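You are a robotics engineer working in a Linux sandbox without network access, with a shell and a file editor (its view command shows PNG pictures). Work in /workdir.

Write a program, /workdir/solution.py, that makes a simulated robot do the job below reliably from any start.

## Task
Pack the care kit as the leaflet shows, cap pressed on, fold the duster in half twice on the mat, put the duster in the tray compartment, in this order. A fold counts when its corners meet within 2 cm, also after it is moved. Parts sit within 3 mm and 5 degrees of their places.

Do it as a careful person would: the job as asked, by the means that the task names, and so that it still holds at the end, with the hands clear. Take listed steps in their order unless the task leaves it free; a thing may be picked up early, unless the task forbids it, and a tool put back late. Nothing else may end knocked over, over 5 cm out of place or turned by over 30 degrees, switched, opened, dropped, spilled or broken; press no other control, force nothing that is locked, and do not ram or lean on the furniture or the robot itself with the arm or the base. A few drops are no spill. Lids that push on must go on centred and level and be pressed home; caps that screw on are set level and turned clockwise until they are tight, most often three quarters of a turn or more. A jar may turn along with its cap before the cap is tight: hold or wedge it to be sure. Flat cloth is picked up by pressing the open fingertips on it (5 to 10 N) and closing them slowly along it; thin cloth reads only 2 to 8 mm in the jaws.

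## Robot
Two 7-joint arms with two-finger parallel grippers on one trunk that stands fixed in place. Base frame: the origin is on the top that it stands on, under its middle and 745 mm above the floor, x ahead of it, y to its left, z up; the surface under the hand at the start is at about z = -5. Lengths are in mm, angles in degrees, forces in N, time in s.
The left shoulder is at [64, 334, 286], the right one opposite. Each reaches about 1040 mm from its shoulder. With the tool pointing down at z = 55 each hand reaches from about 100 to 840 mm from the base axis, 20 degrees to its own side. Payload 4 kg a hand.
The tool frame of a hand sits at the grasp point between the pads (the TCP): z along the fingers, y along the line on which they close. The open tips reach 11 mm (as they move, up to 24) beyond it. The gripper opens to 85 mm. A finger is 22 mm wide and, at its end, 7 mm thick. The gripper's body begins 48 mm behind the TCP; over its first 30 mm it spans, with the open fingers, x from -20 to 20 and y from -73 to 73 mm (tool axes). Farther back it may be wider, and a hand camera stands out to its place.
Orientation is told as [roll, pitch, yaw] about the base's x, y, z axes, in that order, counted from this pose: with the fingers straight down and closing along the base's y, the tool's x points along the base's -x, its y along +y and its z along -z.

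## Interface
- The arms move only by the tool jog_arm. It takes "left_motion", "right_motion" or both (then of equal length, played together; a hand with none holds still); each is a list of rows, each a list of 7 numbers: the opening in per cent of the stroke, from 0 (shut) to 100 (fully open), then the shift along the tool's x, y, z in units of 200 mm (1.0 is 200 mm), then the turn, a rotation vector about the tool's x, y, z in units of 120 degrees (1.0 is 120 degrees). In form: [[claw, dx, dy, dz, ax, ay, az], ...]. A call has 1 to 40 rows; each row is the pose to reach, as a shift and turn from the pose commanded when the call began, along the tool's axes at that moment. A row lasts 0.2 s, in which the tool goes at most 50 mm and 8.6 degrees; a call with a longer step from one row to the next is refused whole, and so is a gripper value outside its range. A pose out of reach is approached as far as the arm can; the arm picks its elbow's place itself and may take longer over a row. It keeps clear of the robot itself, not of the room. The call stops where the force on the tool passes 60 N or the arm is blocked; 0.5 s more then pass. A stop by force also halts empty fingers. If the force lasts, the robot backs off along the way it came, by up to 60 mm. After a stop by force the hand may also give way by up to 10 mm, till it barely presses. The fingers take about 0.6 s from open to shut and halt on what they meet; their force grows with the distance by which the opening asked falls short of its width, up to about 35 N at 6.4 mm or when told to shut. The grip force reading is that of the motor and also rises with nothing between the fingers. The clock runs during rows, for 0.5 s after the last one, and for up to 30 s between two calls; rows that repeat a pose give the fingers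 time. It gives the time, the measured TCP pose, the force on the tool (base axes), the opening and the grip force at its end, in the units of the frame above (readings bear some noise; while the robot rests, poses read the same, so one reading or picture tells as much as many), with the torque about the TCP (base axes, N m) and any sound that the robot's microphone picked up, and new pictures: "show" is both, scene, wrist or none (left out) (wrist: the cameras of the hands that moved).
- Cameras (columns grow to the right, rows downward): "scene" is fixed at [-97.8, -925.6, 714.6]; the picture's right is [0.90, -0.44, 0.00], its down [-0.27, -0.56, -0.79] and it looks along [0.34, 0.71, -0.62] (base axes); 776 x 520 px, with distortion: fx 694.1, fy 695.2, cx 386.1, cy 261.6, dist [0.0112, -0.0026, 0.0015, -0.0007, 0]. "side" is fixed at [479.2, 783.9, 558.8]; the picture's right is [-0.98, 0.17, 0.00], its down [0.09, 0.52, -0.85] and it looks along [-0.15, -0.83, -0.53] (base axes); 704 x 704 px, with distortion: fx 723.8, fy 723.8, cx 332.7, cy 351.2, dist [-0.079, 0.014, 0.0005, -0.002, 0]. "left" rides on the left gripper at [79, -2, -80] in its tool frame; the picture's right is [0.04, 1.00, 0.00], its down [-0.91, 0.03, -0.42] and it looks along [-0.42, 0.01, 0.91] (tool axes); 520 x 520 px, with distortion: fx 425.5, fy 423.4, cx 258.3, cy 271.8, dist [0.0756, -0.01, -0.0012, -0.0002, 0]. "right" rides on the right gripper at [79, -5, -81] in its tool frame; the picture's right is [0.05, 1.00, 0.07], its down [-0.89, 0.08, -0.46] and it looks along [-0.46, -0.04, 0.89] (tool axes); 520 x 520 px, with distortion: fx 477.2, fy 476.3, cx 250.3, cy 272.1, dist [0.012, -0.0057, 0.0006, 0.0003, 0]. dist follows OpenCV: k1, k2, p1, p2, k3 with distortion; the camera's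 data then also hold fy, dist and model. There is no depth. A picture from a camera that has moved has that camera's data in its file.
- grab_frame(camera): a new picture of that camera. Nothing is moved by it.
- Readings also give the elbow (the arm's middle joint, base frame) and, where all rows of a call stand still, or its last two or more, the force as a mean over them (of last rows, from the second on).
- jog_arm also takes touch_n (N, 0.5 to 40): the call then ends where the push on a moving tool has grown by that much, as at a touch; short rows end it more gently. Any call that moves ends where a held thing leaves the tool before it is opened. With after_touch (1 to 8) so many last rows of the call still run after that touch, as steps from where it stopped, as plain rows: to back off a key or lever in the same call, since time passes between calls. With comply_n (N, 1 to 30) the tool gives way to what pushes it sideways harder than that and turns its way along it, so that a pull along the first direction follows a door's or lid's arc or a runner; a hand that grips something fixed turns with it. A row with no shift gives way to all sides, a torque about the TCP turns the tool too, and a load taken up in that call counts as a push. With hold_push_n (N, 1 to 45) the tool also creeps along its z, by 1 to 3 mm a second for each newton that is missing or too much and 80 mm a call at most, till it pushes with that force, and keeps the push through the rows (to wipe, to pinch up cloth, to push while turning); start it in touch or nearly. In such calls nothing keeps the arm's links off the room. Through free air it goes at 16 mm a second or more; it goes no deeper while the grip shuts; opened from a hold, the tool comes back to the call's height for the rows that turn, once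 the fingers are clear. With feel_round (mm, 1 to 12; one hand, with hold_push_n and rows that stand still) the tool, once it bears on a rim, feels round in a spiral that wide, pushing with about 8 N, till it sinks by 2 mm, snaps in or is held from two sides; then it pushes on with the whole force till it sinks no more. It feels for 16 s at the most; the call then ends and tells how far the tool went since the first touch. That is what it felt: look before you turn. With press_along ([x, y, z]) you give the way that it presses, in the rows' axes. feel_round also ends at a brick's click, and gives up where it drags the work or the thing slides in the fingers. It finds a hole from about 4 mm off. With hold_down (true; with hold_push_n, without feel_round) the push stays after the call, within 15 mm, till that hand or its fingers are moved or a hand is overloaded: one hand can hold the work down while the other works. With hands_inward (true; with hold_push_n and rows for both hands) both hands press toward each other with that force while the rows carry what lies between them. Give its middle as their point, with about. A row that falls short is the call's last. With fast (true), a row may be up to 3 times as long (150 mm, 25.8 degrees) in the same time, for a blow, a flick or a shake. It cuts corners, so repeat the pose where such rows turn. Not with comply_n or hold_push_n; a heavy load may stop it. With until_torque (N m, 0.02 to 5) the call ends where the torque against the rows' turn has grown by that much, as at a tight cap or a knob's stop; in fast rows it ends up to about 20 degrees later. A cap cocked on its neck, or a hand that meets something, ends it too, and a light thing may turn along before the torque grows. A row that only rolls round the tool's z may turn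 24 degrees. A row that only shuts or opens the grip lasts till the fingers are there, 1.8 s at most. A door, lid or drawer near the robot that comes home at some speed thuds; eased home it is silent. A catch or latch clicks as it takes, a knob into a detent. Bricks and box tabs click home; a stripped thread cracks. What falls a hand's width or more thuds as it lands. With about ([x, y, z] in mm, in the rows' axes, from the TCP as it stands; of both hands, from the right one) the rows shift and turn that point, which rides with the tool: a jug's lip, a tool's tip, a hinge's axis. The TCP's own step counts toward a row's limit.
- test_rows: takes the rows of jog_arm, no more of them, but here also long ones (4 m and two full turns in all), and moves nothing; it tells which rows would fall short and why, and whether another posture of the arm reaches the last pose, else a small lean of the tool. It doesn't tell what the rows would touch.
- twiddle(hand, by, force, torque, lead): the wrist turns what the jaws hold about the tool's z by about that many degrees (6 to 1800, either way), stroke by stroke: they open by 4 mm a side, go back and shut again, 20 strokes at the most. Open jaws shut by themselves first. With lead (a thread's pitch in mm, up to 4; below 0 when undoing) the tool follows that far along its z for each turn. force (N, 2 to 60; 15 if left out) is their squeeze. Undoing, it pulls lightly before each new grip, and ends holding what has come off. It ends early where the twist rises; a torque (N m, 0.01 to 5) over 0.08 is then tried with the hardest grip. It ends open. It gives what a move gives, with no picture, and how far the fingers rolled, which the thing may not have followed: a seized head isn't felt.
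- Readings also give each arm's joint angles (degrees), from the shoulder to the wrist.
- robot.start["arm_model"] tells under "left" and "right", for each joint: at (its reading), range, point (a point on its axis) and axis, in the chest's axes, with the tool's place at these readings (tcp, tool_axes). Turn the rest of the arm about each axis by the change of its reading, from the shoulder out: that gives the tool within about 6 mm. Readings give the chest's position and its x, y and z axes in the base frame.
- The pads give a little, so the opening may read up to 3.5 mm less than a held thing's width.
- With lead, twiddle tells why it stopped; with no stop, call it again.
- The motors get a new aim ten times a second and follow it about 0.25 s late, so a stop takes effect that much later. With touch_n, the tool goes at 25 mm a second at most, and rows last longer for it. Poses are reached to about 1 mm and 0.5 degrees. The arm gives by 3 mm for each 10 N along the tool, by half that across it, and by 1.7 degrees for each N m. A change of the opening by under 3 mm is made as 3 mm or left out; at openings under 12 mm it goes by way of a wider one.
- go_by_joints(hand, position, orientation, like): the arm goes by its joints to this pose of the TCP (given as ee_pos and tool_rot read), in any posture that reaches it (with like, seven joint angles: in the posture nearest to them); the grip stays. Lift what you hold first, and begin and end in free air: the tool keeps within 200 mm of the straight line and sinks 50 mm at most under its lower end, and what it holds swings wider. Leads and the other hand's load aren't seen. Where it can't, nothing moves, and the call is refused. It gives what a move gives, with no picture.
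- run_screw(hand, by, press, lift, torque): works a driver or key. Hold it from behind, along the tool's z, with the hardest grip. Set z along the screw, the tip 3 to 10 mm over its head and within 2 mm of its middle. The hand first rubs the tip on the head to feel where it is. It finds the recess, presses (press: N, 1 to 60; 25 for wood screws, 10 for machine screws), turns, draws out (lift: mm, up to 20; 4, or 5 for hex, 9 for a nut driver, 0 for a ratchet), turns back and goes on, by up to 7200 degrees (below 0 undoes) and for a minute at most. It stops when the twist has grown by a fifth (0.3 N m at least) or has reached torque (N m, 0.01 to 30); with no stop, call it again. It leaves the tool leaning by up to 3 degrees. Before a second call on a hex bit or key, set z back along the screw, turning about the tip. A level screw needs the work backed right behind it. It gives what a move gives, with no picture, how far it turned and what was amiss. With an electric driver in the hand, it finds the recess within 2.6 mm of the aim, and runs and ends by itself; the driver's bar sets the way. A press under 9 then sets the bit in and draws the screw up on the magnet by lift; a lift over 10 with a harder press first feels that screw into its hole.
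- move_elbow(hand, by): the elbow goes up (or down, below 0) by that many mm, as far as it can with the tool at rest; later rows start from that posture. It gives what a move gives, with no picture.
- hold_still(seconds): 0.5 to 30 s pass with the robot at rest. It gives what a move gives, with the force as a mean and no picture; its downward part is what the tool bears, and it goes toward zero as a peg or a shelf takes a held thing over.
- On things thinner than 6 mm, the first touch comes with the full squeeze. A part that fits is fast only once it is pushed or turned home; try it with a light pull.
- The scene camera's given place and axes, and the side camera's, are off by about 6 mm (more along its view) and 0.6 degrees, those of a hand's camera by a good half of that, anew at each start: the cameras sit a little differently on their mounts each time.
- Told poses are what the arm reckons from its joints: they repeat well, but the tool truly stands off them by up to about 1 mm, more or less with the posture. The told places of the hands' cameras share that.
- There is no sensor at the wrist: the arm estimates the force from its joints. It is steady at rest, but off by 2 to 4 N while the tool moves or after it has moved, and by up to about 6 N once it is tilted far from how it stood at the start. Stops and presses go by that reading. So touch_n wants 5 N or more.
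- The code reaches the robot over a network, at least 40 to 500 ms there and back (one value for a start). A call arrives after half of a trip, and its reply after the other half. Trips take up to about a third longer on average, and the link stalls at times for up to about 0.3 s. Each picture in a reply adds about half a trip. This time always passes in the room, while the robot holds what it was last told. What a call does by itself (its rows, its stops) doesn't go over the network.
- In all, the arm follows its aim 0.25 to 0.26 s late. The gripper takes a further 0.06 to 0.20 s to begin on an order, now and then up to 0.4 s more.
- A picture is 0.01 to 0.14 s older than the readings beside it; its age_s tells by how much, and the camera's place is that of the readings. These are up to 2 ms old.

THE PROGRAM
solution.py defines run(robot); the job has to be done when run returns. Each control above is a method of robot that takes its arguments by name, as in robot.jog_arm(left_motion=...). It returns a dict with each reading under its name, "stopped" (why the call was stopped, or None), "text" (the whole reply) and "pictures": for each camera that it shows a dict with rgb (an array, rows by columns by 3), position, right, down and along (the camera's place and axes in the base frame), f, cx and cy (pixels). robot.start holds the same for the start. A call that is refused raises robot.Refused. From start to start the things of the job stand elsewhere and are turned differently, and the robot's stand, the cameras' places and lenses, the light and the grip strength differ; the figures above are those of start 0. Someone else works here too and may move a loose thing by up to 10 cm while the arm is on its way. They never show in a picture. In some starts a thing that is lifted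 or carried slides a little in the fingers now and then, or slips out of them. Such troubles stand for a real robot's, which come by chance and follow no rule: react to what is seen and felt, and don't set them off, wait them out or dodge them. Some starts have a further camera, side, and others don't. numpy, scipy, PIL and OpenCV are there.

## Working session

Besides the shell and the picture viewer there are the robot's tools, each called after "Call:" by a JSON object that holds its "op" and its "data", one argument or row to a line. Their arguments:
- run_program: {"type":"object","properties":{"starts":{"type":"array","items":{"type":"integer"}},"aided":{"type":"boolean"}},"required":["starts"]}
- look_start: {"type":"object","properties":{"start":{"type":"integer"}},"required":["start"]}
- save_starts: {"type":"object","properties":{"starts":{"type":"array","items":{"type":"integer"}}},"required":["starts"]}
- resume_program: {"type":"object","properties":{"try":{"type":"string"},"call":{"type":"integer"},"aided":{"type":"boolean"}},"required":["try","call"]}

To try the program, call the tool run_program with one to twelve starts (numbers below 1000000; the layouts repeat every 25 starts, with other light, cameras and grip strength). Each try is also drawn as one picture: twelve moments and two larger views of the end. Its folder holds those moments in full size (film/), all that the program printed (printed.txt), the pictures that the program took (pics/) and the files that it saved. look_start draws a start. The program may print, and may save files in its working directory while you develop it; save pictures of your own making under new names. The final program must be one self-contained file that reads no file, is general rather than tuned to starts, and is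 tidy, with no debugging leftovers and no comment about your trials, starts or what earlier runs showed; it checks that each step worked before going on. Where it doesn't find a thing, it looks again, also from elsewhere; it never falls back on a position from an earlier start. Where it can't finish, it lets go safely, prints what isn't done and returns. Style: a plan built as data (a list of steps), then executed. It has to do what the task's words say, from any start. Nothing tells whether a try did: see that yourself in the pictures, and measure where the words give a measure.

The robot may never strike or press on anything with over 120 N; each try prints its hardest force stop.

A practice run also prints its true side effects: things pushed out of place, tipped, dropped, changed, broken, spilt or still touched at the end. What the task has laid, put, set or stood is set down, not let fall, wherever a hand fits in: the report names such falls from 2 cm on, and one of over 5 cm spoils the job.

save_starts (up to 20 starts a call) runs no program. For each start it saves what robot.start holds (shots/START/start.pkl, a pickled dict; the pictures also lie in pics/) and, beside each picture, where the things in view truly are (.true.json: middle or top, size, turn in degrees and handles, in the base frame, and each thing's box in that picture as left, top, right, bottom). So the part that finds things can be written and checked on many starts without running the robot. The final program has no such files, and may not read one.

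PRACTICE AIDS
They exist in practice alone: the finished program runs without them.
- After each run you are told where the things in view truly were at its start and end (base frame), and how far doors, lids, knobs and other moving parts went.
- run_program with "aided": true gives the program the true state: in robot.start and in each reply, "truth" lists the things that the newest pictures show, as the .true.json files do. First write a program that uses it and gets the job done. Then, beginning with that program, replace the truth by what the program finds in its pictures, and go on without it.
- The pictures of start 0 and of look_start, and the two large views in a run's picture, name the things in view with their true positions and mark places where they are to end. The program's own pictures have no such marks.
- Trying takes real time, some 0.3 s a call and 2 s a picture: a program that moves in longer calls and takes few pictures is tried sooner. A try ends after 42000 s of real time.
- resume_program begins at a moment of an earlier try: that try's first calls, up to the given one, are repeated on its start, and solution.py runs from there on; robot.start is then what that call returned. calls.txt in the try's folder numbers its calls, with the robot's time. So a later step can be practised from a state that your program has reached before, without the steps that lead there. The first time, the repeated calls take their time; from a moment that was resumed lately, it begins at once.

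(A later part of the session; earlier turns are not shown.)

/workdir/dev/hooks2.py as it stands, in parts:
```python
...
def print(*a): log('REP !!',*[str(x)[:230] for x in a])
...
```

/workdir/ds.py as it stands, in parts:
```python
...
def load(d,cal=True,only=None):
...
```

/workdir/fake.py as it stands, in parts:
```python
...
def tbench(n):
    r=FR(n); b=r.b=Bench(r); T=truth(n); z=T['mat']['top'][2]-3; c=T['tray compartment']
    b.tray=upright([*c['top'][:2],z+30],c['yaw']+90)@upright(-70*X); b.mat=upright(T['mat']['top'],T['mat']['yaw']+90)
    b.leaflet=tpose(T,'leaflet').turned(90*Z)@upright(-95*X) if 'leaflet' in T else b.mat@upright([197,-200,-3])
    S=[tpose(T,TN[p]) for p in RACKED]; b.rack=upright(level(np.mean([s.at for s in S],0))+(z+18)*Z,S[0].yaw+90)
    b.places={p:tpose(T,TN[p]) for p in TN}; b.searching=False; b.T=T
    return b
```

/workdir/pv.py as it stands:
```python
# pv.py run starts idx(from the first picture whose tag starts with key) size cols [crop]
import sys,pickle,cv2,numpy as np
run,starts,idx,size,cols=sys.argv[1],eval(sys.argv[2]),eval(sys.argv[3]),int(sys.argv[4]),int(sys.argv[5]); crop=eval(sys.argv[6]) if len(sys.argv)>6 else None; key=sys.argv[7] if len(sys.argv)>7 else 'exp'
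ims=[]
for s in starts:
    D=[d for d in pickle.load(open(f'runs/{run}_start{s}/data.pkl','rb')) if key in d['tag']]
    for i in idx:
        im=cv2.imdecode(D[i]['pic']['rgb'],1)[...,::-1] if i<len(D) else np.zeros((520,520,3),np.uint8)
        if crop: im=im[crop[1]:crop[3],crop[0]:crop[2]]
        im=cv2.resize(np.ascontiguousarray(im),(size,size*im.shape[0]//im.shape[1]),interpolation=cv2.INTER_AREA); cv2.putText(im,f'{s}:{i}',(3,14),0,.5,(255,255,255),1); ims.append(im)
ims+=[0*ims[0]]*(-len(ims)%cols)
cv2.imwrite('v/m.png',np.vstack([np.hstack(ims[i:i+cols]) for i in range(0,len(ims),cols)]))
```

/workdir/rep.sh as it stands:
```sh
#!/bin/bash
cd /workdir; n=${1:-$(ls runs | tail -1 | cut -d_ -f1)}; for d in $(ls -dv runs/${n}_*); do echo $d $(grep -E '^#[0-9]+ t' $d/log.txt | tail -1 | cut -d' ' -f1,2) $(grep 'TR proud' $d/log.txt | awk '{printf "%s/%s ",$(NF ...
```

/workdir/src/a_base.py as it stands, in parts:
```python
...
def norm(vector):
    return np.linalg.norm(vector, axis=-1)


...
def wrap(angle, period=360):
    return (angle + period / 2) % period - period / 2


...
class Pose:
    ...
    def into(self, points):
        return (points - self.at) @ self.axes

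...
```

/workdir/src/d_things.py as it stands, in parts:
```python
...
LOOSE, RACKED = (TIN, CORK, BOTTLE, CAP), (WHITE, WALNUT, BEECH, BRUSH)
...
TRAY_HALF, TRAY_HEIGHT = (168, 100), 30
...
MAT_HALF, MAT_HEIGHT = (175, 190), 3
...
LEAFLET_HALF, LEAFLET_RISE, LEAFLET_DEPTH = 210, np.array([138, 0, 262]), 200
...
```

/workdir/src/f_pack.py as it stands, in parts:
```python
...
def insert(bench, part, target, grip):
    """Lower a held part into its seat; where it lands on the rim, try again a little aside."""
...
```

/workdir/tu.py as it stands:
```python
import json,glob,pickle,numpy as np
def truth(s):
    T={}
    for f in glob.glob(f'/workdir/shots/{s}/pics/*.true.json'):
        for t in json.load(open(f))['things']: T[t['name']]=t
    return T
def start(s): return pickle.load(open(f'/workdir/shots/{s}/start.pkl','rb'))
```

Call:
{"op": "run_program", "data": {
  "starts": [0,1,2,6,10,11,14,16],
  "aided": true
}}

```text
start 0: the program ran to its end; ended at 471 s after 308 calls; force stops 0; side effects: none; picture: runs/044_start0/film.png
truly, at the start (base frame, mm): small wax tin middle [188.0, -312.0, 9.0], turned 12.0 degrees; cork block middle [263.0, -353.0, 12.0], turned -151.0 degrees; oil bottle middle [489.0, -401.0, 37.0], turned 14.0 degrees; wax brush middle [296.0, -426.0, 44.0], turned -85.0 degrees; beech wax stick middle [396.0, -418.0, 29.0], turned -85.0 degrees; walnut wax stick middle [446.0, -413.0, 29.0], turned -85.0 degrees; white wax stick middle [346.0, -422.0, 29.0], turned -85.0 degrees; bottle cap middle [341.0, -558.0, 4.0], turned 50.0 degrees; duster middle [384.0, 146.0, 0.0], its own corners [[222.0, 251.0, -1.0], [274.0, -15.0, -1.0], [547.0, 39.0, -1.0], [495.0, 305.0, -1.0]], 99% lying open; mat top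 [373.0, 133.0, -2.0], turned -85.0 degrees; tray compartment top [469.0, -162.0, 1.0], turned -82.0 degrees; wooden tray middle [400.0, -171.0, 10.0], turned -82.0 degrees; leaflet middle [680.0, -34.0, 128.0], turned -85.0 degrees
truly, at the end (base frame, mm): small wax tin middle [188.0, -312.0, 9.0], turned 12.0 degrees; cork block middle [263.0, -353.0, 12.0], turned -151.0 degrees; oil bottle middle [489.0, -401.0, 37.0], turned 14.0 degrees; wax brush middle [296.0, -426.0, 44.0], turned -85.0 degrees; beech wax stick middle [396.0, -418.0, 29.0], turned -85.0 degrees; walnut wax stick middle [446.0, -413.0, 29.0], turned -85.0 degrees; white wax stick middle [346.0, -422.0, 29.0], turned -85.0 degrees; bottle cap middle [341.0, -558.0, 4.0], turned 50.0 degrees; duster middle [424.0, 298.0, 4.0], its own corners [[497.0, 407.0, -4.0], [305.0, 331.0, -2.0], [320.0, 340.0, -4.0], [536.0, 379.0, -4.0]], 44% lying open; mat top [373.0, 133.0, -2.0], turned -85.0 degrees; tray compartment top [469.0, -162.0, 1.0], turned -82.0 degrees; leaflet middle [680.0, -34.0, 128.0], turned -85.0 degrees; wooden tray middle [400.0, -171.0, 10.0], turned -82.0 degrees

start 1: the program ran to its end; ended at 586 s after 308 calls; force stops 0; side effects: none; picture: runs/044_start1/film.png
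truly, at the start (base frame, mm): small wax tin middle [361.0, -411.0, 13.0], turned 154.0 degrees; cork block middle [204.0, -286.0, 16.0], turned -180.0 degrees; oil bottle middle [379.0, -287.0, 41.0], turned -136.0 degrees; wax brush middle [241.0, -361.0, 48.0], turned -92.0 degrees; beech wax stick middle [391.0, -367.0, 33.0], turned -92.0 degrees; walnut wax stick middle [341.0, -365.0, 33.0], turned -92.0 degrees; white wax stick middle [291.0, -363.0, 33.0], turned -92.0 degrees; bottle cap middle [134.0, -371.0, 8.0], turned -102.0 degrees; duster middle [373.0, 199.0, 3.0], its own corners [[229.0, 327.0, 3.0], [240.0, 57.0, 3.0], [518.0, 69.0, 3.0], [506.0, 340.0, 3.0]], 99% lying open; mat top [386.0, 184.0, 2.0], turned -92.0 degrees; tray compartment top [447.0, -146.0, 5.0], turned -93.0 degrees; leaflet middle [667.0, -22.0, 132.0], turned -92.0 degrees; wooden tray middle [377.0, -143.0, 14.0], turned -93.0 degrees
truly, at the end (base frame, mm): small wax tin middle [361.0, -411.0, 13.0], turned 154.0 degrees; cork block middle [204.0, -286.0, 16.0], turned -180.0 degrees; oil bottle middle [379.0, -287.0, 41.0], turned -136.0 degrees; wax brush middle [241.0, -361.0, 48.0], turned -92.0 degrees; beech wax stick middle [391.0, -367.0, 33.0], turned -92.0 degrees; walnut wax stick middle [341.0, -365.0, 33.0], turned -92.0 degrees; white wax stick middle [291.0, -363.0, 33.0], turned -92.0 degrees; bottle cap middle [134.0, -371.0, 8.0], turned -102.0 degrees; duster middle [432.0, 348.0, 5.0], its own corners [[546.0, 420.0, 1.0], [327.0, 410.0, 0.0], [356.0, 422.0, 0.0], [555.0, 418.0, 0.0]], 44% lying open; mat top [386.0, 184.0, 2.0], turned -92.0 degrees; tray compartment top [447.0, -146.0, 5.0], turned -93.0 degrees; leaflet middle [667.0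, -22.0, 132.0], turned -92.0 degrees; wooden tray middle [377.0, -143.0, 14.0], turned -93.0 degrees

start 2: the program ran to its end; ended at 499 s after 308 calls; force stops 0; side effects: none; picture: runs/044_start2/film.png
truly, at the start (base frame, mm): small wax tin middle [345.0, -414.0, 9.0], turned 54.0 degrees; cork block middle [473.0, -327.0, 12.0], turned -104.0 degrees; oil bottle middle [171.0, -362.0, 37.0], turned 139.0 degrees; wax brush middle [299.0, -345.0, 44.0], turned -90.0 degrees; beech wax stick middle [349.0, -345.0, 29.0], turned -90.0 degrees; walnut wax stick middle [249.0, -345.0, 29.0], turned -90.0 degrees; white wax stick middle [399.0, -345.0, 29.0], turned -90.0 degrees; bottle cap middle [255.0, -433.0, 4.0], turned -122.0 degrees; duster middle [385.0, 226.0, 0.0], its own corners [[237.0, 350.0, -1.0], [257.0, 80.0, -1.0], [534.0, 101.0, -1.0], [514.0, 371.0, -1.0]], 99% lying open; mat top [374.0, 205.0, -2.0], turned -90.0 degrees; tray compartment top [446.0, -110.0, 1.0], turned -92.0 degrees; wooden tray middle [376.0, -107.0, 10.0], turned -92.0 degrees; leaflet middle [660.0, 20.0, 128.0], turned -91.0 degrees
truly, at the end (base frame, mm): small wax tin middle [345.0, -414.0, 9.0], turned 54.0 degrees; cork block middle [473.0, -327.0, 12.0], turned -104.0 degrees; oil bottle middle [171.0, -362.0, 37.0], turned 139.0 degrees; wax brush middle [299.0, -345.0, 44.0], turned -90.0 degrees; beech wax stick middle [349.0, -345.0, 29.0], turned -90.0 degrees; walnut wax stick middle [249.0, -345.0, 29.0], turned -90.0 degrees; white wax stick middle [399.0, -345.0, 29.0], turned -90.0 degrees; bottle cap middle [255.0, -433.0, 4.0], turned -122.0 degrees; duster middle [391.0, 330.0, 2.0], its own corners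 [[494.0, 439.0, -4.0], [254.0, 364.0, -1.0], [270.0, 371.0, -1.0], [499.0, 405.0, -2.0]], 48% lying open; mat top [374.0, 205.0, -2.0], turned -90.0 degrees; tray compartment top [446.0, -110.0, 1.0], turned -92.0 degrees; wooden tray middle [376.0, -107.0, 10.0], turned -92.0 degrees; leaflet middle [660.0, 20.0, 128.0], turned -91.0 degrees

start 6: the program ran to its end; ended at 532 s after 308 calls; force stops 0; side effects: none; picture: runs/044_start6/film.png
truly, at the start (base frame, mm): small wax tin middle [123.0, -623.0, 7.0], turned -41.0 degrees; cork block middle [447.0, -633.0, 10.0], turned -60.0 degrees; oil bottle middle [256.0, -679.0, 35.0], turned -60.0 degrees; wax brush middle [383.0, -582.0, 42.0], turned -92.0 degrees; beech wax stick middle [233.0, -578.0, 27.0], turned -92.0 degrees; walnut wax stick middle [333.0, -581.0, 27.0], turned -92.0 degrees; white wax stick middle [283.0, -579.0, 27.0], turned -92.0 degrees; bottle cap middle [562.0, -585.0, 2.0], turned 167.0 degrees; duster middle [356.0, -42.0, -2.0], its own corners [[204.0, 78.0, -3.0], [231.0, -191.0, -3.0], [507.0, -164.0, -3.0], [481.0, 106.0, -3.0]], 99% lying open; mat top [375.0, -32.0, -4.0], turned -92.0 degrees; tray compartment top [432.0, -381.0, -1.0], turned -93.0 degrees; leaflet middle [662.0, -246.0, 126.0], turned -92.0 degrees; wooden tray middle [362.0, -378.0, 8.0], turned -93.0 degrees
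truly, at the end (base frame, mm): small wax tin middle [123.0, -623.0, 7.0], turned -41.0 degrees; cork block middle [447.0, -633.0, 10.0], turned -60.0 degrees; oil bottle middle [256.0, -679.0, 35.0], turned -60.0 degrees; wax brush middle [383.0, -582.0, 42.0], turned -92.0 degrees; beech wax stick middle [233.0, -578.0, 27.0], turned -92.0 degrees; walnut wax stick middle [333.0, -581.0, 27.0], turned -92.0 degrees; white wax stick middle [283.0, -579.0, 27.0], turned -92.0 degrees; bottle cap middle [562.0, -585.0, 2.0], turned 167.0 degrees; duster middle [461.0, 140.0, 1.0], its own corners [[577.0, 225.0, -5.0], [330.0, 185.0, -6.0], [356.0, 193.0, -6.0], [574.0, 216.0, -6.0]], 45% lying open; mat top [375.0, -32.0, -4.0], turned -92.0 degrees; tray compartment top [432.0, -381.0, -1.0], turned -93.0 degrees; leaflet middle [662.0, -246.0, 126.0], turned -92.0 degrees; wooden tray middle [362.0, -378.0, 8.0], turned -93.0 degrees

start 10: the program ran to its end; ended at 546 s after 308 calls; force stops 0; side effects: none; picture: runs/044_start10/film.png
truly, at the start (base frame, mm): small wax tin middle [209.0, -405.0, 10.0], turned 169.0 degrees; cork block middle [277.0, -437.0, 13.0], turned -106.0 degrees; oil bottle middle [94.0, -238.0, 38.0], turned -163.0 degrees; wax brush middle [226.0, -324.0, 45.0], turned -92.0 degrees; beech wax stick middle [276.0, -326.0, 30.0], turned -92.0 degrees; walnut wax stick middle [375.0, -329.0, 30.0], turned -92.0 degrees; white wax stick middle [325.0, -327.0, 30.0], turned -92.0 degrees; bottle cap middle [571.0, -228.0, 5.0], turned 144.0 degrees; duster middle [355.0, 252.0, 1.0], its own corners [[203.0, 372.0, 0.0], [230.0, 103.0, 0.0], [506.0, 130.0, 0.0], [479.0, 400.0, 0.0]], 98% lying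 open; mat top [369.0, 222.0, -1.0], turned -92.0 degrees; tray compartment top [423.0, -126.0, 2.0], turned -95.0 degrees; wooden tray middle [353.0, -120.0, 11.0], turned -95.0 degrees; leaflet middle [655.0, 26.0, 129.0], turned -92.0 degrees
truly, at the end (base frame, mm): small wax tin middle [209.0, -405.0, 10.0], turned 169.0 degrees; cork block middle [277.0, -437.0, 13.0], turned -106.0 degrees; oil bottle middle [94.0, -238.0, 38.0], turned -163.0 degrees; wax brush middle [226.0, -324.0, 45.0], turned -92.0 degrees; beech wax stick middle [276.0, -326.0, 30.0], turned -92.0 degrees; walnut wax stick middle [375.0, -329.0, 30.0], turned -92.0 degrees; white wax stick middle [325.0, -327.0, 30.0], turned -92.0 degrees; bottle cap middle [571.0, -228.0, 5.0], turned 144.0 degrees; duster middle [429.0, 404.0, 1.0], its own corners [[558.0, 460.0, -3.0], [322.0, 494.0, -2.0], [320.0, 495.0, -3.0], [580.0, 429.0, -3.0]], 49% lying open; mat top [369.0, 222.0, -1.0], turned -92.0 degrees; tray compartment top [423.0, -126.0, 2.0], turned -95.0 degrees; leaflet middle [655.0, 26.0, 129.0], turned -92.0 degrees

start 11: the program ran to its end; ended at 490 s after 309 calls; force stops 0; side effects: none; picture: runs/044_start11/film.png
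truly, at the start (base frame, mm): small wax tin middle [157.0, -412.0, 13.0], turned -25.0 degrees; cork block middle [260.0, -516.0, 16.0], turned -180.0 degrees; oil bottle middle [401.0, -535.0, 41.0], turned -59.0 degrees; wax brush middle [425.0, -431.0, 48.0], turned -86.0 degrees; beech wax stick middle [375.0, -435.0, 33.0], turned -86.0 degrees; walnut wax stick middle [276.0, -442.0, 33.0], turned -86.0 degrees; white wax stick middle [325.0, -439.0, 33.0], turned -86.0 degrees; bottle cap middle [596.0, -407.0, 7.0], turned 150.0 degrees; duster middle [351.0, 134.0, 3.0], its own corners [[195.0, 248.0, 2.0], [233.0, -20.0, 2.0], [508.0, 19.0, 2.0], [470.0, 287.0, 2.0]], 99% lying open; mat top [358.0, 116.0, 2.0], turned -86.0 degrees; tray compartment top [445.0, -186.0, 5.0], turned -86.0 degrees; wooden tray middle [375.0, -191.0, 14.0], turned -86.0 degrees; leaflet middle [666.0, -66.0, 131.0], turned -86.0 degrees
truly, at the end (base frame, mm): small wax tin middle [157.0, -412.0, 13.0], turned -25.0 degrees; cork block middle [260.0, -516.0, 16.0], turned -180.0 degrees; oil bottle middle [401.0, -535.0, 41.0], turned -59.0 degrees; wax brush middle [425.0, -431.0, 48.0], turned -86.0 degrees; beech wax stick middle [375.0, -435.0, 33.0], turned -86.0 degrees; walnut wax stick middle [276.0, -442.0, 33.0], turned -86.0 degrees; white wax stick middle [325.0, -439.0, 33.0], turned -86.0 degrees; bottle cap middle [596.0, -407.0, 7.0], turned 150.0 degrees; duster middle [359.0, 299.0, 4.0], its own corners [[508.0, 355.0, -1.0], [259.0, 405.0, -1.0], [223.0, 337.0, -1.0], [487.0, 334.0, -1.0]], 54% lying open; mat top [358.0, 116.0, 2.0], turned -86.0 degrees; tray compartment top [445.0, -186.0, 5.0], turned -86.0 degrees; wooden tray middle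 [375.0, -191.0, 14.0], turned -86.0 degrees; leaflet middle [666.0, -66.0, 131.0], turned -86.0 degrees

start 14: the program ran to its end; ended at 573 s after 309 calls; force stops 0; side effects: none; picture: runs/044_start14/film.png
truly, at the start (base frame, mm): small wax tin middle [377.0, -545.0, 9.0], turned 91.0 degrees; cork block middle [79.0, -551.0, 12.0], turned 15.0 degrees; oil bottle middle [3.0, -605.0, 37.0], turned 145.0 degrees; wax brush middle [262.0, -620.0, 44.0], turned -94.0 degrees; beech wax stick middle [163.0, -614.0, 29.0], turned -94.0 degrees; walnut wax stick middle [212.0, -617.0, 29.0], turned -94.0 degrees; white wax stick middle [312.0, -623.0, 29.0], turned -94.0 degrees; bottle cap middle [387.0, -707.0, 3.0], turned 7.0 degrees; duster middle [315.0, -97.0, -1.0], its own corners [[176.0, 37.0, -2.0], [176.0, -233.0, -2.0], [454.0, -233.0, -2.0], [454.0, 39.0, -2.0]], 99% lying open; mat top [321.0, -73.0, -2.0], turned -94.0 degrees; tray compartment top [377.0, -400.0, 1.0], turned -96.0 degrees; leaflet middle [602.0, -296.0, 127.0], turned -94.0 degrees
truly, at the end (base frame, mm): small wax tin middle [377.0, -545.0, 9.0], turned 91.0 degrees; cork block middle [79.0, -551.0, 12.0], turned 15.0 degrees; oil bottle middle [3.0, -605.0, 37.0], turned 145.0 degrees; wax brush middle [262.0, -620.0, 44.0], turned -94.0 degrees; beech wax stick middle [163.0, -614.0, 29.0], turned -94.0 degrees; walnut wax stick middle [212.0, -617.0, 29.0], turned -94.0 degrees; white wax stick middle [312.0, -623.0, 29.0], turned -94.0 degrees; bottle cap middle [387.0, -707.0, 3.0], turned 7.0 degrees; duster middle [383.0, 97.0, 3.0], its own corners [[312.0, 179.0, -5.0], [506.0, 142.0, -5.0], [501.0, 165.0, -5.0], [307.0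, 176.0, -4.0]], 40% lying open; mat top [321.0, -73.0, -2.0], turned -94.0 degrees; tray compartment top [377.0, -400.0, 1.0], turned -96.0 degrees; leaflet middle [602.0, -296.0, 127.0], turned -94.0 degrees; wooden tray middle [307.0, -393.0, 10.0], turned -96.0 degrees

start 16: the program ran to its end; ended at 491 s after 308 calls; force stops 0; side effects: none; picture: runs/044_start16/film.png
truly, at the start (base frame, mm): small wax tin middle [211.0, -667.0, 11.0], turned 131.0 degrees; cork block middle [379.0, -515.0, 14.0], turned 151.0 degrees; oil bottle middle [508.0, -544.0, 39.0], turned -63.0 degrees; wax brush middle [237.0, -578.0, 46.0], turned -91.0 degrees; beech wax stick middle [337.0, -579.0, 31.0], turned -91.0 degrees; walnut wax stick middle [387.0, -580.0, 31.0], turned -91.0 degrees; white wax stick middle [287.0, -579.0, 31.0], turned -91.0 degrees; bottle cap middle [109.0, -485.0, 5.0], turned 130.0 degrees; duster middle [362.0, -45.0, 1.0], its own corners [[204.0, 66.0, 0.0], [246.0, -201.0, 0.0], [520.0, -158.0, 0.0], [478.0, 110.0, 0.0]], 99% lying open; mat top [368.0, -30.0, 0.0], turned -91.0 degrees; tray compartment top [430.0, -340.0, 3.0], turned -91.0 degrees; leaflet middle [652.0, -207.0, 129.0], turned -92.0 degrees; wooden tray middle [360.0, -339.0, 12.0], turned -91.0 degrees
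truly, at the end (base frame, mm): small wax tin middle [211.0, -667.0, 11.0], turned 131.0 degrees; cork block middle [379.0, -515.0, 14.0], turned 151.0 degrees; oil bottle middle [508.0, -544.0, 39.0], turned -63.0 degrees; wax brush middle [237.0, -578.0, 46.0], turned -91.0 degrees; beech wax stick middle [337.0, -579.0, 31.0], turned -91.0 degrees; walnut wax stick middle [387.0, -580.0, 31.0], turned -91.0 degrees; white wax stick middle [287.0, -579.0, 31.0], turned -91.0 degrees; bottle cap middle [109.0, -485.0, 5.0], turned 130.0 degrees; duster middle [401.0, 129.0, 5.0], its own corners [[539.0, 152.0, 0.0], [315.0, 220.0, -2.0], [318.0, 220.0, -3.0], [512.0, 165.0, 0.0]], 41% lying open; mat top [368.0, -30.0, 0.0], turned -91.0 degrees; tray compartment top [430.0, -340.0, 3.0], turned -91.0 degrees; wooden tray middle [360.0, -339.0, 12.0], turned -91.0 degrees; leaflet middle [652.0, -207.0, 129.0], turned -92.0 degrees
```

```bash
cd /workdir && cat t17.txt; ./rep.sh | grep -v grip; cat > tr.py <<'F'
import sys,glob,pickle,numpy as np
R=[]
for f in sorted(glob.glob(f'runs/{sys.argv[1]}_*/trials.pkl')):
    for k,t in enumerate(pickle.load(open(f,'rb'))): R.append((t['name'],int(f.split('start')[1].split('/')[0]),k,t))
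idx=eval(sys.argv[2]) if len(sys.argv)>2 else (1,2,-2)
for name,s,k,t in sorted(R,key=lambda r:r[:3]):
    C=np.array(t['C']); sg=np.sign(C[0,:,0]); D=(C[0,:,0]-C[:,:,0])*sg
    f=lambda a:','.join('%d'%round(x) for x in a)
    print(name,f'{s}.{k}','L%d,%d'%(abs(C[0,0,0]-C[0,1,0]),abs(C[0,2,0]-C[0,3,0])),'o%d'%max(np.linalg.norm(C[0,0]-C[0,3]),np.linalg.norm(C[0,1]-C[0,2])),*[f(D[i]) for i in idx])
F
python3 tr.py 044 '(2,-2)'
```

```text
 0 mat [373 133] 5 du [13 11] 6 sl 13  22/15/0    13/-7/inf  32/15/5    -3/12/0   -14/-7/inf
 1 mat [386 184] -2 du [-13  14] 5 sl 13  27/-1/inf  17/-7/inf  33/-7/inf  13/-7/inf -20/-7/inf
 2 mat [374 205] 0 du [12 20] 4 sl 14  22/-7/inf   9/-7/inf  28/-7/inf   4/-7/inf -30/-7/inf
Traceback (most recent call last):
  File "/workdir/t17.py", line 16, in <module>
    out.append('%3.0f/%2.0f/%-3.0f'%best[1:])
               ~~~~~~~~~~~~~~~~~~~~^~~~~~~~~
TypeError: not enough arguments for format string
runs/044_start0 #308 t470.8
> strip 0.64 [0,7,0] [[141,-2],[-137,-1],[-140,-2],[138,-3]] top 11 w139 dx2
runs/044_start1 #308 t585.9
> strip 0.62 [-1,7,0] [[142,-4],[-136,-3],[-140,-3],[139,-6]] top 9 w138 dx6
runs/044_start2 #308 t498.7
> strip 0.67 [-1,5,0] [[141,-1],[-138,-1],[-140,-2],[138,-1]] top 6 w138 dx-0
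runs/044_start6 #308 t531.5
> strip 0.68 [1,6,0] [[139,-1],[-139,-2],[-143,-2],[136,-2]] top 5 w138 dx3
runs/044_start10 #308 t545.7
> strip 0.68 [2,4,0] [[140,1],[-139,1],[-142,0],[137,1]] top 3 w138 dx2
runs/044_start11 #309 t489.6
> strip 0.56 [7,16,-4] [[141,-3],[-137,-3],[-153,-43],[121,0]] top 18 w145 dx-16
runs/044_start14 #309 t573.1
> strip 0.61 [0,7,1] [[-139,-2],[140,-4],[137,-3],[-141,-1]] top 5 w139 dx-0
runs/044_start16 #308 t491.4
> strip 0.59 [1,4,0] [[140,0],[-138,1],[-140,1],[139,-3]] top 4 w136 dx-0
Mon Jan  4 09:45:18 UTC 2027
A0 0.1 L228,262 o28 9,9,1,11 11,16,5,15
A0 0.5 L210,215 o31 6,-4,-8,6 17,8,-4,14
A0 1.0 L278,279 o4 21,17,12,5 39,42,27,21
A0 1.4 L207,206 o1 9,8,7,8 23,20,21,21
A0 2.3 L255,252 o4 5,3,-4,1 22,11,4,7
A0 2.7 L258,234 o32 8,8,0,0 37,19,-2,6
A0 6.3 L241,222 o13 9,8,-2,7 23,19,9,20
A0 6.7 L249,215 o29 9,11,7,7 38,26,19,22
A0 10.3 L249,254 o7 8,8,-1,4 21,23,5,8
A0 10.7 L240,258 o32 11,12,9,8 30,28,16,15
A0 11.2 L265,262 o47 5,10,0,3 32,25,4,26
A0 11.6 L262,261 o81 17,11,-2,8 27,40,8,14
A0 14.3 L222,207 o24 7,6,8,7 18,9,40,18
A0 14.7 L200,208 o27 6,3,9,5 14,18,31,12
A0 16.1 L261,274 o12 12,16,9,8 27,32,21,20
A0 16.5 L248,267 o12 14,9,9,6 30,25,16,18
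A25 0.2 L256,269 o23 14,15,13,14 40,38,32,24
A25 0.6 L233,226 o30 14,23,16,13 31,24,16,23
A25 1.1 L228,238 o16 2,14,14,-4 7,19,16,-1
A25 1.5 L215,207 o5 10,6,2,11 28,23,17,28
A25 2.0 L279,278 o3 26,23,10,14 27,38,21,17
A25 2.4 L237,240 o11 21,5,-3,9 30,7,-3,9
A25 6.0 L278,279 o4 19,18,11,13 29,35,22,28
A25 6.4 L236,218 o15 14,5,-3,13 18,16,3,26
A25 10.0 L278,278 o3 18,10,5,8 18,11,5,8
A25 10.4 L272,267 o22 9,17,11,7 25,26,17,19
A25 11.3 L263,263 o49 5,9,-2,8 25,25,4,20
A25 11.7 L250,257 o88 13,16,4,13 48,45,8,24
A25 14.0 L278,278 o2 13,15,17,17 23,20,35,40
A25 14.4 L227,202 o39 -6,8,14,7 9,17,21,32
A25 16.2 L237,263 o16 12,12,10,8 39,20,19,33
A25 16.6 L243,268 o14 11,0,1,11 19,23,17,15
B 0.3 L220,237 o33 10,0,0,7 18,15,-1,13
B 0.7 L204,211 o31 10,15,6,1 32,5,-2,15
B 1.2 L235,224 o10 12,13,13,12 37,41,29,20
B 1.6 L210,194 o16 13,7,5,9 35,8,5,28
B 2.1 L233,242 o10 14,0,0,13 29,4,-1,26
B 2.5 L247,233 o21 10,1,0,0 41,17,-4,9
B 6.1 L265,248 o10 7,13,13,7 34,35,24,29
B 6.5 L257,219 o31 10,11,11,8 23,32,22,18
B 10.1 L278,272 o8 13,19,17,12 36,34,30,17
B 10.5 L261,265 o25 12,11,9,7 27,21,17,15
B 11.0 L277,276 o44 12,22,19,11 34,14,17,38
B 11.4 L256,241 o65 6,15,0,1 26,30,2,7
B 14.1 L262,235 o20 7,8,11,11 28,33,37,36
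B 14.5 L205,181 o32 0,0,0,0 -3,5,18,-3
B 16.3 L237,253 o9 11,1,0,14 22,18,6,18
B 16.7 L256,238 o20 9,11,14,8 22,36,22,20
sim 0.0 L278,278 o3 9,12,11,7 49,18,20,21
sim 0.4 L244,238 o29 12,11,11,10 34,31,24,25
sim 1.3 L204,184 o11 8,12,13,7 30,14,-2,17
sim 1.7 L197,181 o15 10,-1,0,3 23,-11,-5,11
sim 2.2 L243,246 o3 11,13,12,11 25,11,9,21
sim 2.6 L233,232 o28 11,-3,-2,0 36,3,-6,4
sim 6.2 L227,222 o4 7,0,-1,8 13,10,10,17
sim 6.6 L236,202 o23 8,7,6,4 30,16,14,14
sim 10.2 L259,257 o12 7,2,1,7 28,17,14,22
sim 10.6 L254,271 o34 12,12,9,9 27,19,17,18
sim 11.1 L271,257 o38 8,16,-2,5 25,28,3,22
sim 11.5 L244,238 o89 6,4,0,1 22,10,7,2
sim 14.2 L229,198 o19 0,2,7,1 12,15,19,15
sim 14.6 L210,199 o23 2,3,11,2 4,7,19,13
sim 16.0 L278,279 o3 11,12,6,8 47,20,14,20
sim 16.4 L242,260 o16 8,0,-1,3 19,23,6,16
```

```bash
cd /workdir && python3 pv.py 044 '(0,16,1,2)' '(2,5,7,8,9,10)' 280 6 None trial; grep -n -A22 -m1 'PIC left exp/trial/snap' runs/044_start0/log.txt | head -0; awk '/PIC right exp\/trial\/true_strip/{n++} n==1' runs/044_start0/log.txt | grep ' l ' | cut -c1-135
```

```text
#62 t146.7 jog l  [111.5, 470.9, 450.8] [-0.2, 0.0, -110.2] F [-0.2, -0.9, -1.4] gap 55.2 0.0 q [-67, -21, 1, 96, 1, 105, -1] 
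#63 t150.6 go_ l  [385.2, 385.3, 105.6] [-0.1, -19.7, -84.9] F [-0.5, 1.1, 0.6] gap 55.2 0.0 q [-27, 26, 0, 122, -27, 43, -46] 
#64 t151.6 jog l  [385.5, 375.2, 77.5] [0.0, -19.8, -84.9] F [1.2, -0.6, 0.4] gap 55.2 0.0 q [-27, 30, -2, 124, -30, 37, -44] 
#65 t152.5 jog l  [387.1, 361.6, 39.5] [-0.1, -19.8, -85.0] F [0.9, -0.4, -0.4] gap 55.2 0.1 q [-27, 36, -5, 126, -34, 30, -41] 
#66 t153.7 jog l  [387.2, 355.9, 24.6] [0.0, -19.8, -84.9] F [0.7, -0.2, 0.3] gap 55.2 0.1 q [-27, 38, -6, 126, -36, 26, -39] 
#67 t155.9 jog l {'hold_push_n': 8} [387.9, 354.5, 19.2] [0.1, -19.6, -85.0] F [0.4, 1.1, 7.9] gap 55.2 0.8 q [-27, 39, -7, 126, -37, 2
#68 t157.6 jog l {'hold_push_n': 8} [389.4, 354.6, 20.9] [0.5, -20.1, -85.0] F [0.7, 1.6, 8.1] gap 44.4 2.5 q [-28, 39, -7, 126, -37, 2
#70 t159.7 jog l {'hold_push_n': 8} [389.5, 354.4, 22.1] [0.4, -19.8, -85.0] F [1.8, 0.3, 9.0] gap 34.0 1.9 q [-27, 39, -7, 126, -37, 2
#73 t161.7 jog l {'hold_push_n': 8} [388.9, 355.0, 23.2] [0.2, -20.1, -84.9] F [1.8, -0.6, 7.7] gap 18.8 1.2 q [-28, 39, -7, 126, -36, 
#75 t164.6 jog l {'hold_push_n': 8} [388.0, 354.2, 23.0] [0.2, -20.2, -85.1] F [-0.4, 0.2, 8.8] gap 3.2 34.4 q [-28, 39, -7, 126, -36, 
#78 t165.9 jog l  [385.7, 355.5, 34.5] [-0.3, -20.1, -85.2] F [0.1, -5.2, 1.4] gap 3.2 34.6 q [-26, 37, -5, 126, -35, 29, -40] 
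#81 t167.1 jog l  [386.7, 354.1, 27.5] [-0.2, -20.1, -85.2] F [0.2, -2.0, 3.1] gap 3.2 34.4 q [-27, 38, -6, 126, -36, 27, -39] 
#82 t175.2 jog l  [386.9, 356.7, 25.1] [0.1, -19.7, -85.3] F [-0.7, 0.0, 0.5] gap 40.4 0.0 q [-27, 38, -6, 126, -36, 26, -39] 
#83 t176.9 jog l  [387.3, 356.2, 66.3] [0.1, -19.7, -85.3] F [-0.2, -0.3, 1.0] gap 40.4 0.1 q [-24, 31, -3, 125, -33, 34, -44] 
#85 t178.4 jog l  [456.5, 369.9, 50.6] [-0.2, -19.6, -85.1] F [-0.4, -0.8, 0.3] gap 0.0 26.2 q [-20, 38, 0, 112, -31, 39, -49] 
#86 t179.8 jog l  [456.9, 361.1, 26.5] [-0.2, -19.6, -85.1] F [0.0, 0.6, 0.6] gap 0.0 26.1 q [-20, 41, -2, 114, -33, 35, -47] 
#87 t182.0 jog l {'hold_push_n': 6} [457.6, 359.7, 23.2] [0.0, -19.5, -85.1] F [-0.1, 1.2, 6.1] gap 0.0 26.9 q [-20, 42, -2, 114, -33, 
#88 t184.5 jog l {'hold_push_n': 6} [481.4, 361.8, 23.2] [-0.1, -19.6, -85.2] F [-2.2, 0.0, 6.1] gap 0.0 26.7 q [-19, 43, 0, 109, -32, 
#89 t186.3 jog l  [436.4, 378.1, 70.4] [0.1, -20.3, -84.7] F [1.4, 1.3, 0.3] gap 0.0 26.4 q [-23, 35, 0, 115, -31, 41, -47] 
```

View /workdir/v/m.png

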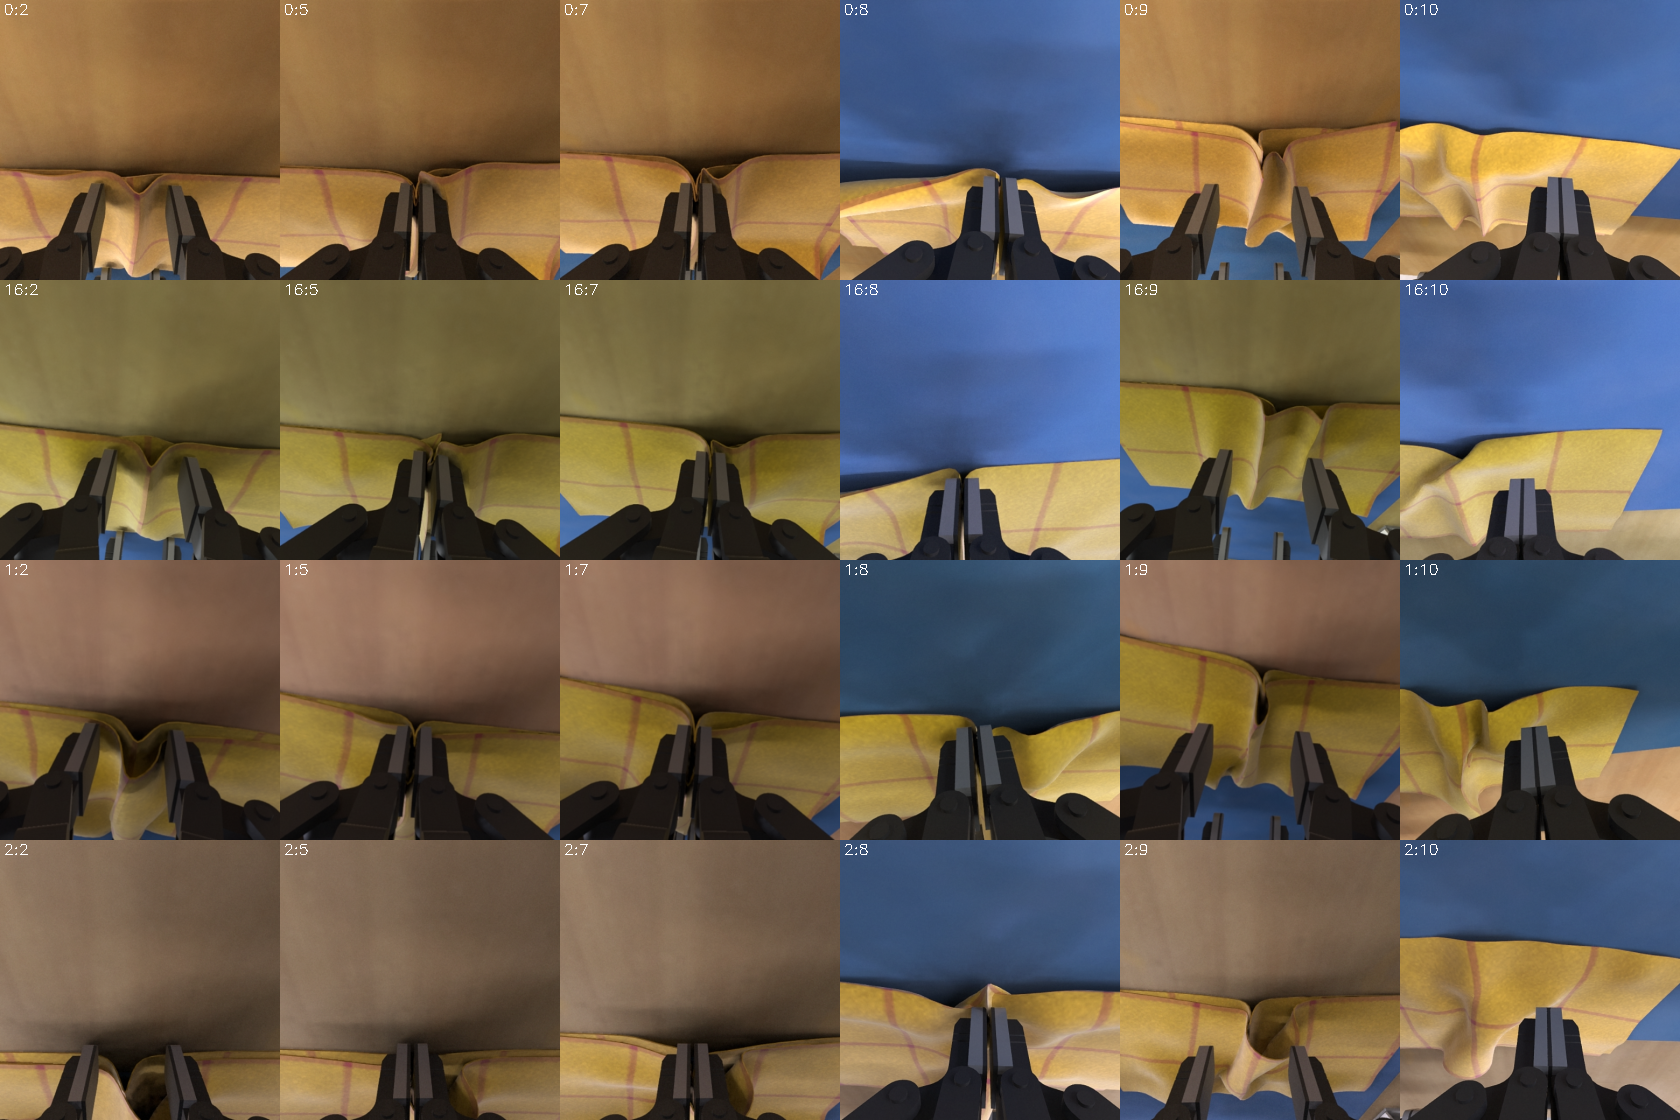

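```bash
cd /workdir && python3 tr.py 044 '(1,2,3,4,5,6)' | grep '\.0 '; python3 - <<'F'
import pickle,numpy as np
for s in (0,1,2,6,10,14,16):
    T=pickle.load(open(f'/workdir/runs/044_start{s}/trials.pkl','rb'))
    print(s,T[0]['name'],np.round(T[0]['C'][1][:,1]-T[0]['C'][0][:,1]).astype(int),T[0]['gaps'][3],[ '%d/%d>%d/%d'%(abs(a['C'][-1][0,0]-a['C'][-1][1,0]),abs(a['C'][-1][2,0]-a['C'][-1][3,0]),abs(b['C'][0][0,0]-b['C'][0][1,0]),abs(b['C'][0][2,0]-b['C'][0][3,0])) for a,b in zip(T[:3],T[1:])])
F
python3 pv.py 044 '(1,2,6,10,14)' '(1,3,7)' 250 6 '(40,180,480,520)' trial
```

```text
A0 1.0 L278,279 o4 21,11,7,5 21,17,12,5 29,25,21,11 37,42,27,17 39,42,27,21 37,39,26,21
A25 2.0 L279,278 o3 27,23,9,14 26,23,10,14 26,25,10,14 27,39,21,15 27,38,21,17 28,36,21,18
A25 6.0 L278,279 o4 15,16,7,7 19,18,11,13 25,26,20,20 30,36,23,27 29,35,22,28 27,34,22,27
A25 10.0 L278,278 o3 18,10,5,8 18,10,5,8 18,10,5,8 18,10,5,8 18,11,5,8 12,2,3,8
A25 14.0 L278,278 o2 8,11,13,12 13,15,17,17 20,23,26,24 25,22,32,37 23,20,35,40 22,20,35,38
B 11.0 L277,276 o44 8,14,12,9 12,22,19,11 17,23,19,17 31,31,19,33 34,14,17,38 26,9,16,32
sim 0.0 L278,278 o3 5,6,6,3 9,12,11,7 18,19,19,15 44,20,22,20 49,18,20,21 52,27,21,21
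sim 16.0 L278,279 o3 6,5,2,5 11,12,6,8 19,18,10,11 40,22,14,17 47,20,14,20 34,13,11,19
0 sim [1 2 3 1] (3.2, 2.4) ['199/236>228/262', '201/241>256/269', '196/213>220/237']
1 A0 [-16  -5  -6 -12] (3.1, 2.9) ['202/233>228/238', '209/224>235/224', '177/181>204/184']
2 A25 [-17 -18 -16 -13] (2.0, 2.0) ['214/238>233/242', '203/218>243/246', '215/220>255/252']
6 A25 [-11 -16 -12  -9] (3.7, 0.0) ['216/229>265/248', '200/196>227/222', '208/197>241/222']
10 A25 [-17 -28 -24 -13] (15.6, 1.6) ['264/266>278/272', '223/226>259/257', '219/225>249/254']
14 A25 [-10 -15 -17 -12] (6.5, 2.8) ['237/204>262/235', '202/168>229/198', '203/168>222/207']
16 sim [4 2 1 4] (4.8, 2.4) ['230/249>261/274', '206/237>237/263', '201/218>237/253']
```

View /workdir/v/m.png

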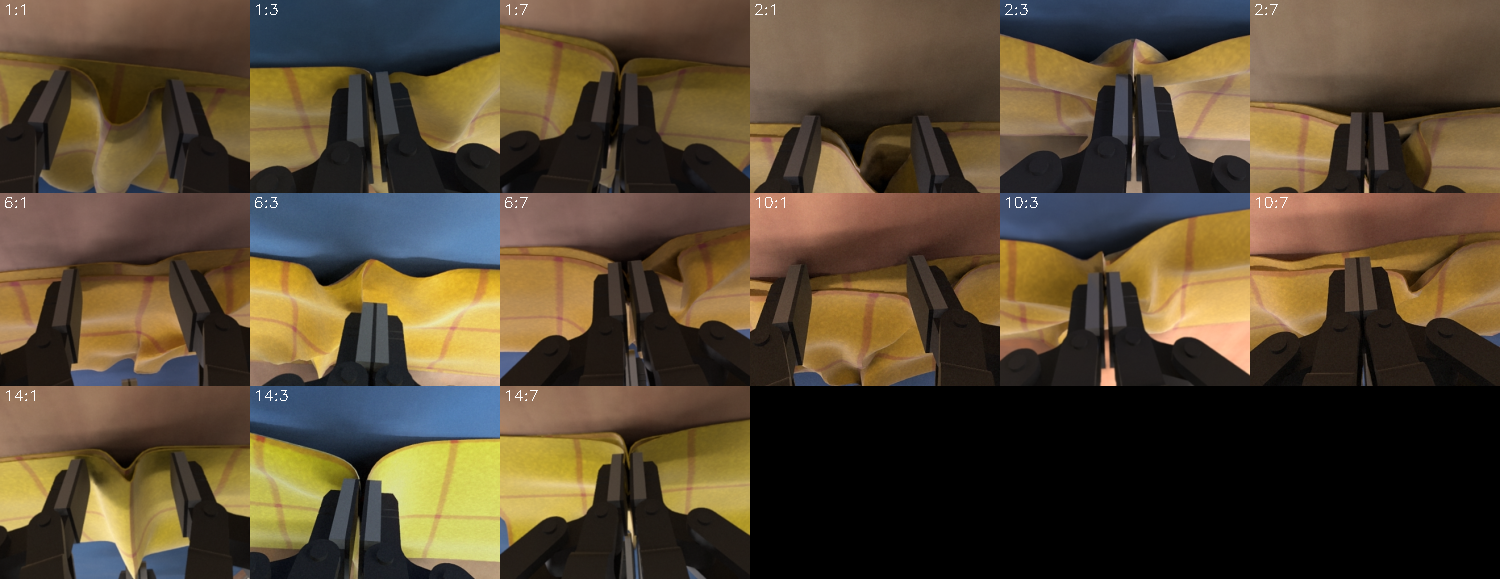

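```bash
cd /workdir && ls runs/010_start0/film runs/010_start0/pics | tr '\n' ' '; python3 - <<'F'
import cv2,glob,numpy as np
ims=[]
for s in (0,25,50,75,100,125):
    fs=sorted(glob.glob(f'/workdir/runs/010_start{s}/pics/*_scene.png')+glob.glob(f'/workdir/runs/010_start{s}/pics/*_side.png'))
    print(s,[f.split('/')[-1] for f in fs])
F
python3 - <<'F'
import sys; sys.path.insert(0,'/workdir')
from fake import *
for n in range(25):
    b=tbench(n); m=b.tray.into(b.mat.at); print(n,b.tray.at[:2].round().astype(int),round(b.tray.yaw),'mat',m[:2].round().astype(int),round(wrap(b.mat.yaw-b.tray.yaw)),'leaf',b.tray.into(b.leaflet.at)[:2].round().astype(int),end=' | ' if n%2==0 else '\n')
print(TRAY_HALF,MAT_HALF,LEAFLET_HALF,LEAFLET_RISE,b.right.limits.tolist(),b.right.upper,b.right.fore,b.right.hand); print([(p.name,p.seat.at[:2]) for p in LOOSE+RACKED])
F
```

```text
runs/010_start0/film: 00_0s.png 01_8s.png 02_8s.png 03_16s.png 04_25s.png 05_32s.png 06_32s.png 07_37s.png 08_46s.png 09_52s.png 10_52s.png 11_55s.png  runs/010_start0/pics: 000_left.json 000_left.png 000_right.json 000_right.png 000_scene.json 000_scene.png 000_side.json 000_side.png 006_left.json 006_left.png 006_right.json 006_right.png 009_side.json 009_side.png 014_side.json 014_side.png 020_left.json 020_left.png 023_side.json 023_side.png 024_left.json 024_left.png 025_left.json 025_left.png 026_left.json 026_left.png 028_left.json 028_left.png 029_side.json 029_side.png 0 ['000_scene.png', '000_side.png', '009_side.png', '014_side.png', '023_side.png', '029_side.png']
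25 ['000_scene.png', '000_side.png', '009_side.png', '014_side.png', '023_side.png', '029_side.png']
50 ['000_scene.png', '000_side.png', '009_side.png', '014_side.png', '023_side.png', '029_side.png']
75 ['000_scene.png', '000_side.png', '010_side.png', '015_side.png', '024_side.png', '030_side.png']
100 ['000_scene.png', '000_side.png', '009_side.png', '015_side.png', '024_side.png', '030_side.png']
125 ['000_scene.png', '000_side.png', '009_side.png', '014_side.png', '023_side.png', '029_side.png']
0 [ 400 -172] 8 mat [ 16 305] -3 leaf [202 102] | 1 [ 377 -142] -3 mat [ -8 326] 1 leaf [188 134]
2 [ 376 -108] -2 mat [-13 312] 2 leaf [184 136] | 3 [ 379 -126] 10 mat [  9 313] -3 leaf [195  96]
4 [ 355 -167] 4 mat [  5 319] 0 leaf [194 106] | 5 [377 -75] 9 mat [ 18 314] -3 leaf [207 100]
6 [ 362 -377] -3 mat [ -5 346] 1 leaf [198 145] | 7 [ 359 -155] 5 mat [  0 312] 1 leaf [202 110]
8 [ 375 -105] 5 mat [  4 311] -1 leaf [199 102] | 9 [ 390 -112] 12 mat [ 28 334] -5 leaf [207 111]
10 [ 353 -120] -5 mat [-14 342] 3 leaf [193 167] | 11 [ 375 -191] 4 mat [  4 307] 0 leaf [204 104]
12 [ 486 -230] 49 mat [ 13 327] -2 leaf [206 117] | 13 [ 338 -125] 0 mat [  8 331] -1 leaf [204 125]
14 [ 307 -393] -6 mat [-20 319] 2 leaf [188 124] | 15 [ 356 -174] 3 mat [ -2 317] 0 leaf [196 117]
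16 [ 360 -339] -1 mat [  3 309] 0 leaf [195 139] | 17 [ 382 -124] 8 mat [ 25 325] -4 leaf [205 123]
18 [ 306 -112] -5 mat [-40 319] 7 leaf [181 138] | 19 [ 390 -111] 4 mat [ -3 300] -1 leaf [190  75]
20 [ 383 -119] 11 mat [ 25 317] -5 leaf [203  93] | 21 [ 471 -239] 45 mat [  4 310] 0 leaf [203 115]
22 [ 356 -163] 11 mat [ 26 313] -5 leaf [208  93] | 23 [ 324 -114] 2 mat [ 31 331] -6 leaf [208 108]
24 [ 363 -138] -1 mat [  2 323] -2 leaf [195 111] | (168, 100) (175, 190) 210 [138   0 262] [[-175.0, 175.0], [-126.0, 126.0], [-175.0, 175.0], [2.0, 145.0], [-175.0, 175.0], [-117.0, 117.0], [-175.0, 175.0]] 420.82711414546475 314.38282395830726 309.50003231017604
[('wax tin', array([-66.,  60.])), ('cork block', array([-56.,  -3.])), ('oil bottle', array([-60., -66.])), ('bottle cap', array([-60., -66.])), ('white wax stick', array([-130.,  -69.])), ('walnut wax stick', array([-130.,  -23.])), ('beech wax stick', array([-130.,   23.])), ('wax brush', array([-130.,   69.]))]
```

```bash
cd /workdir && python3 - <<'F'
import cv2,glob,numpy as np
rows=[]
for k in (-2,-1):
    r=[]
    for s in (0,25,50,75,100,125):
        f=sorted(glob.glob(f'/workdir/runs/010_start{s}/pics/*_side.png'))[k]; r.append(cv2.imread(f)[320:610,170:470])
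    rows.append(np.hstack(r))
cv2.imwrite('v/m.png',np.vstack(rows))
F
```

```text
(no output)
```

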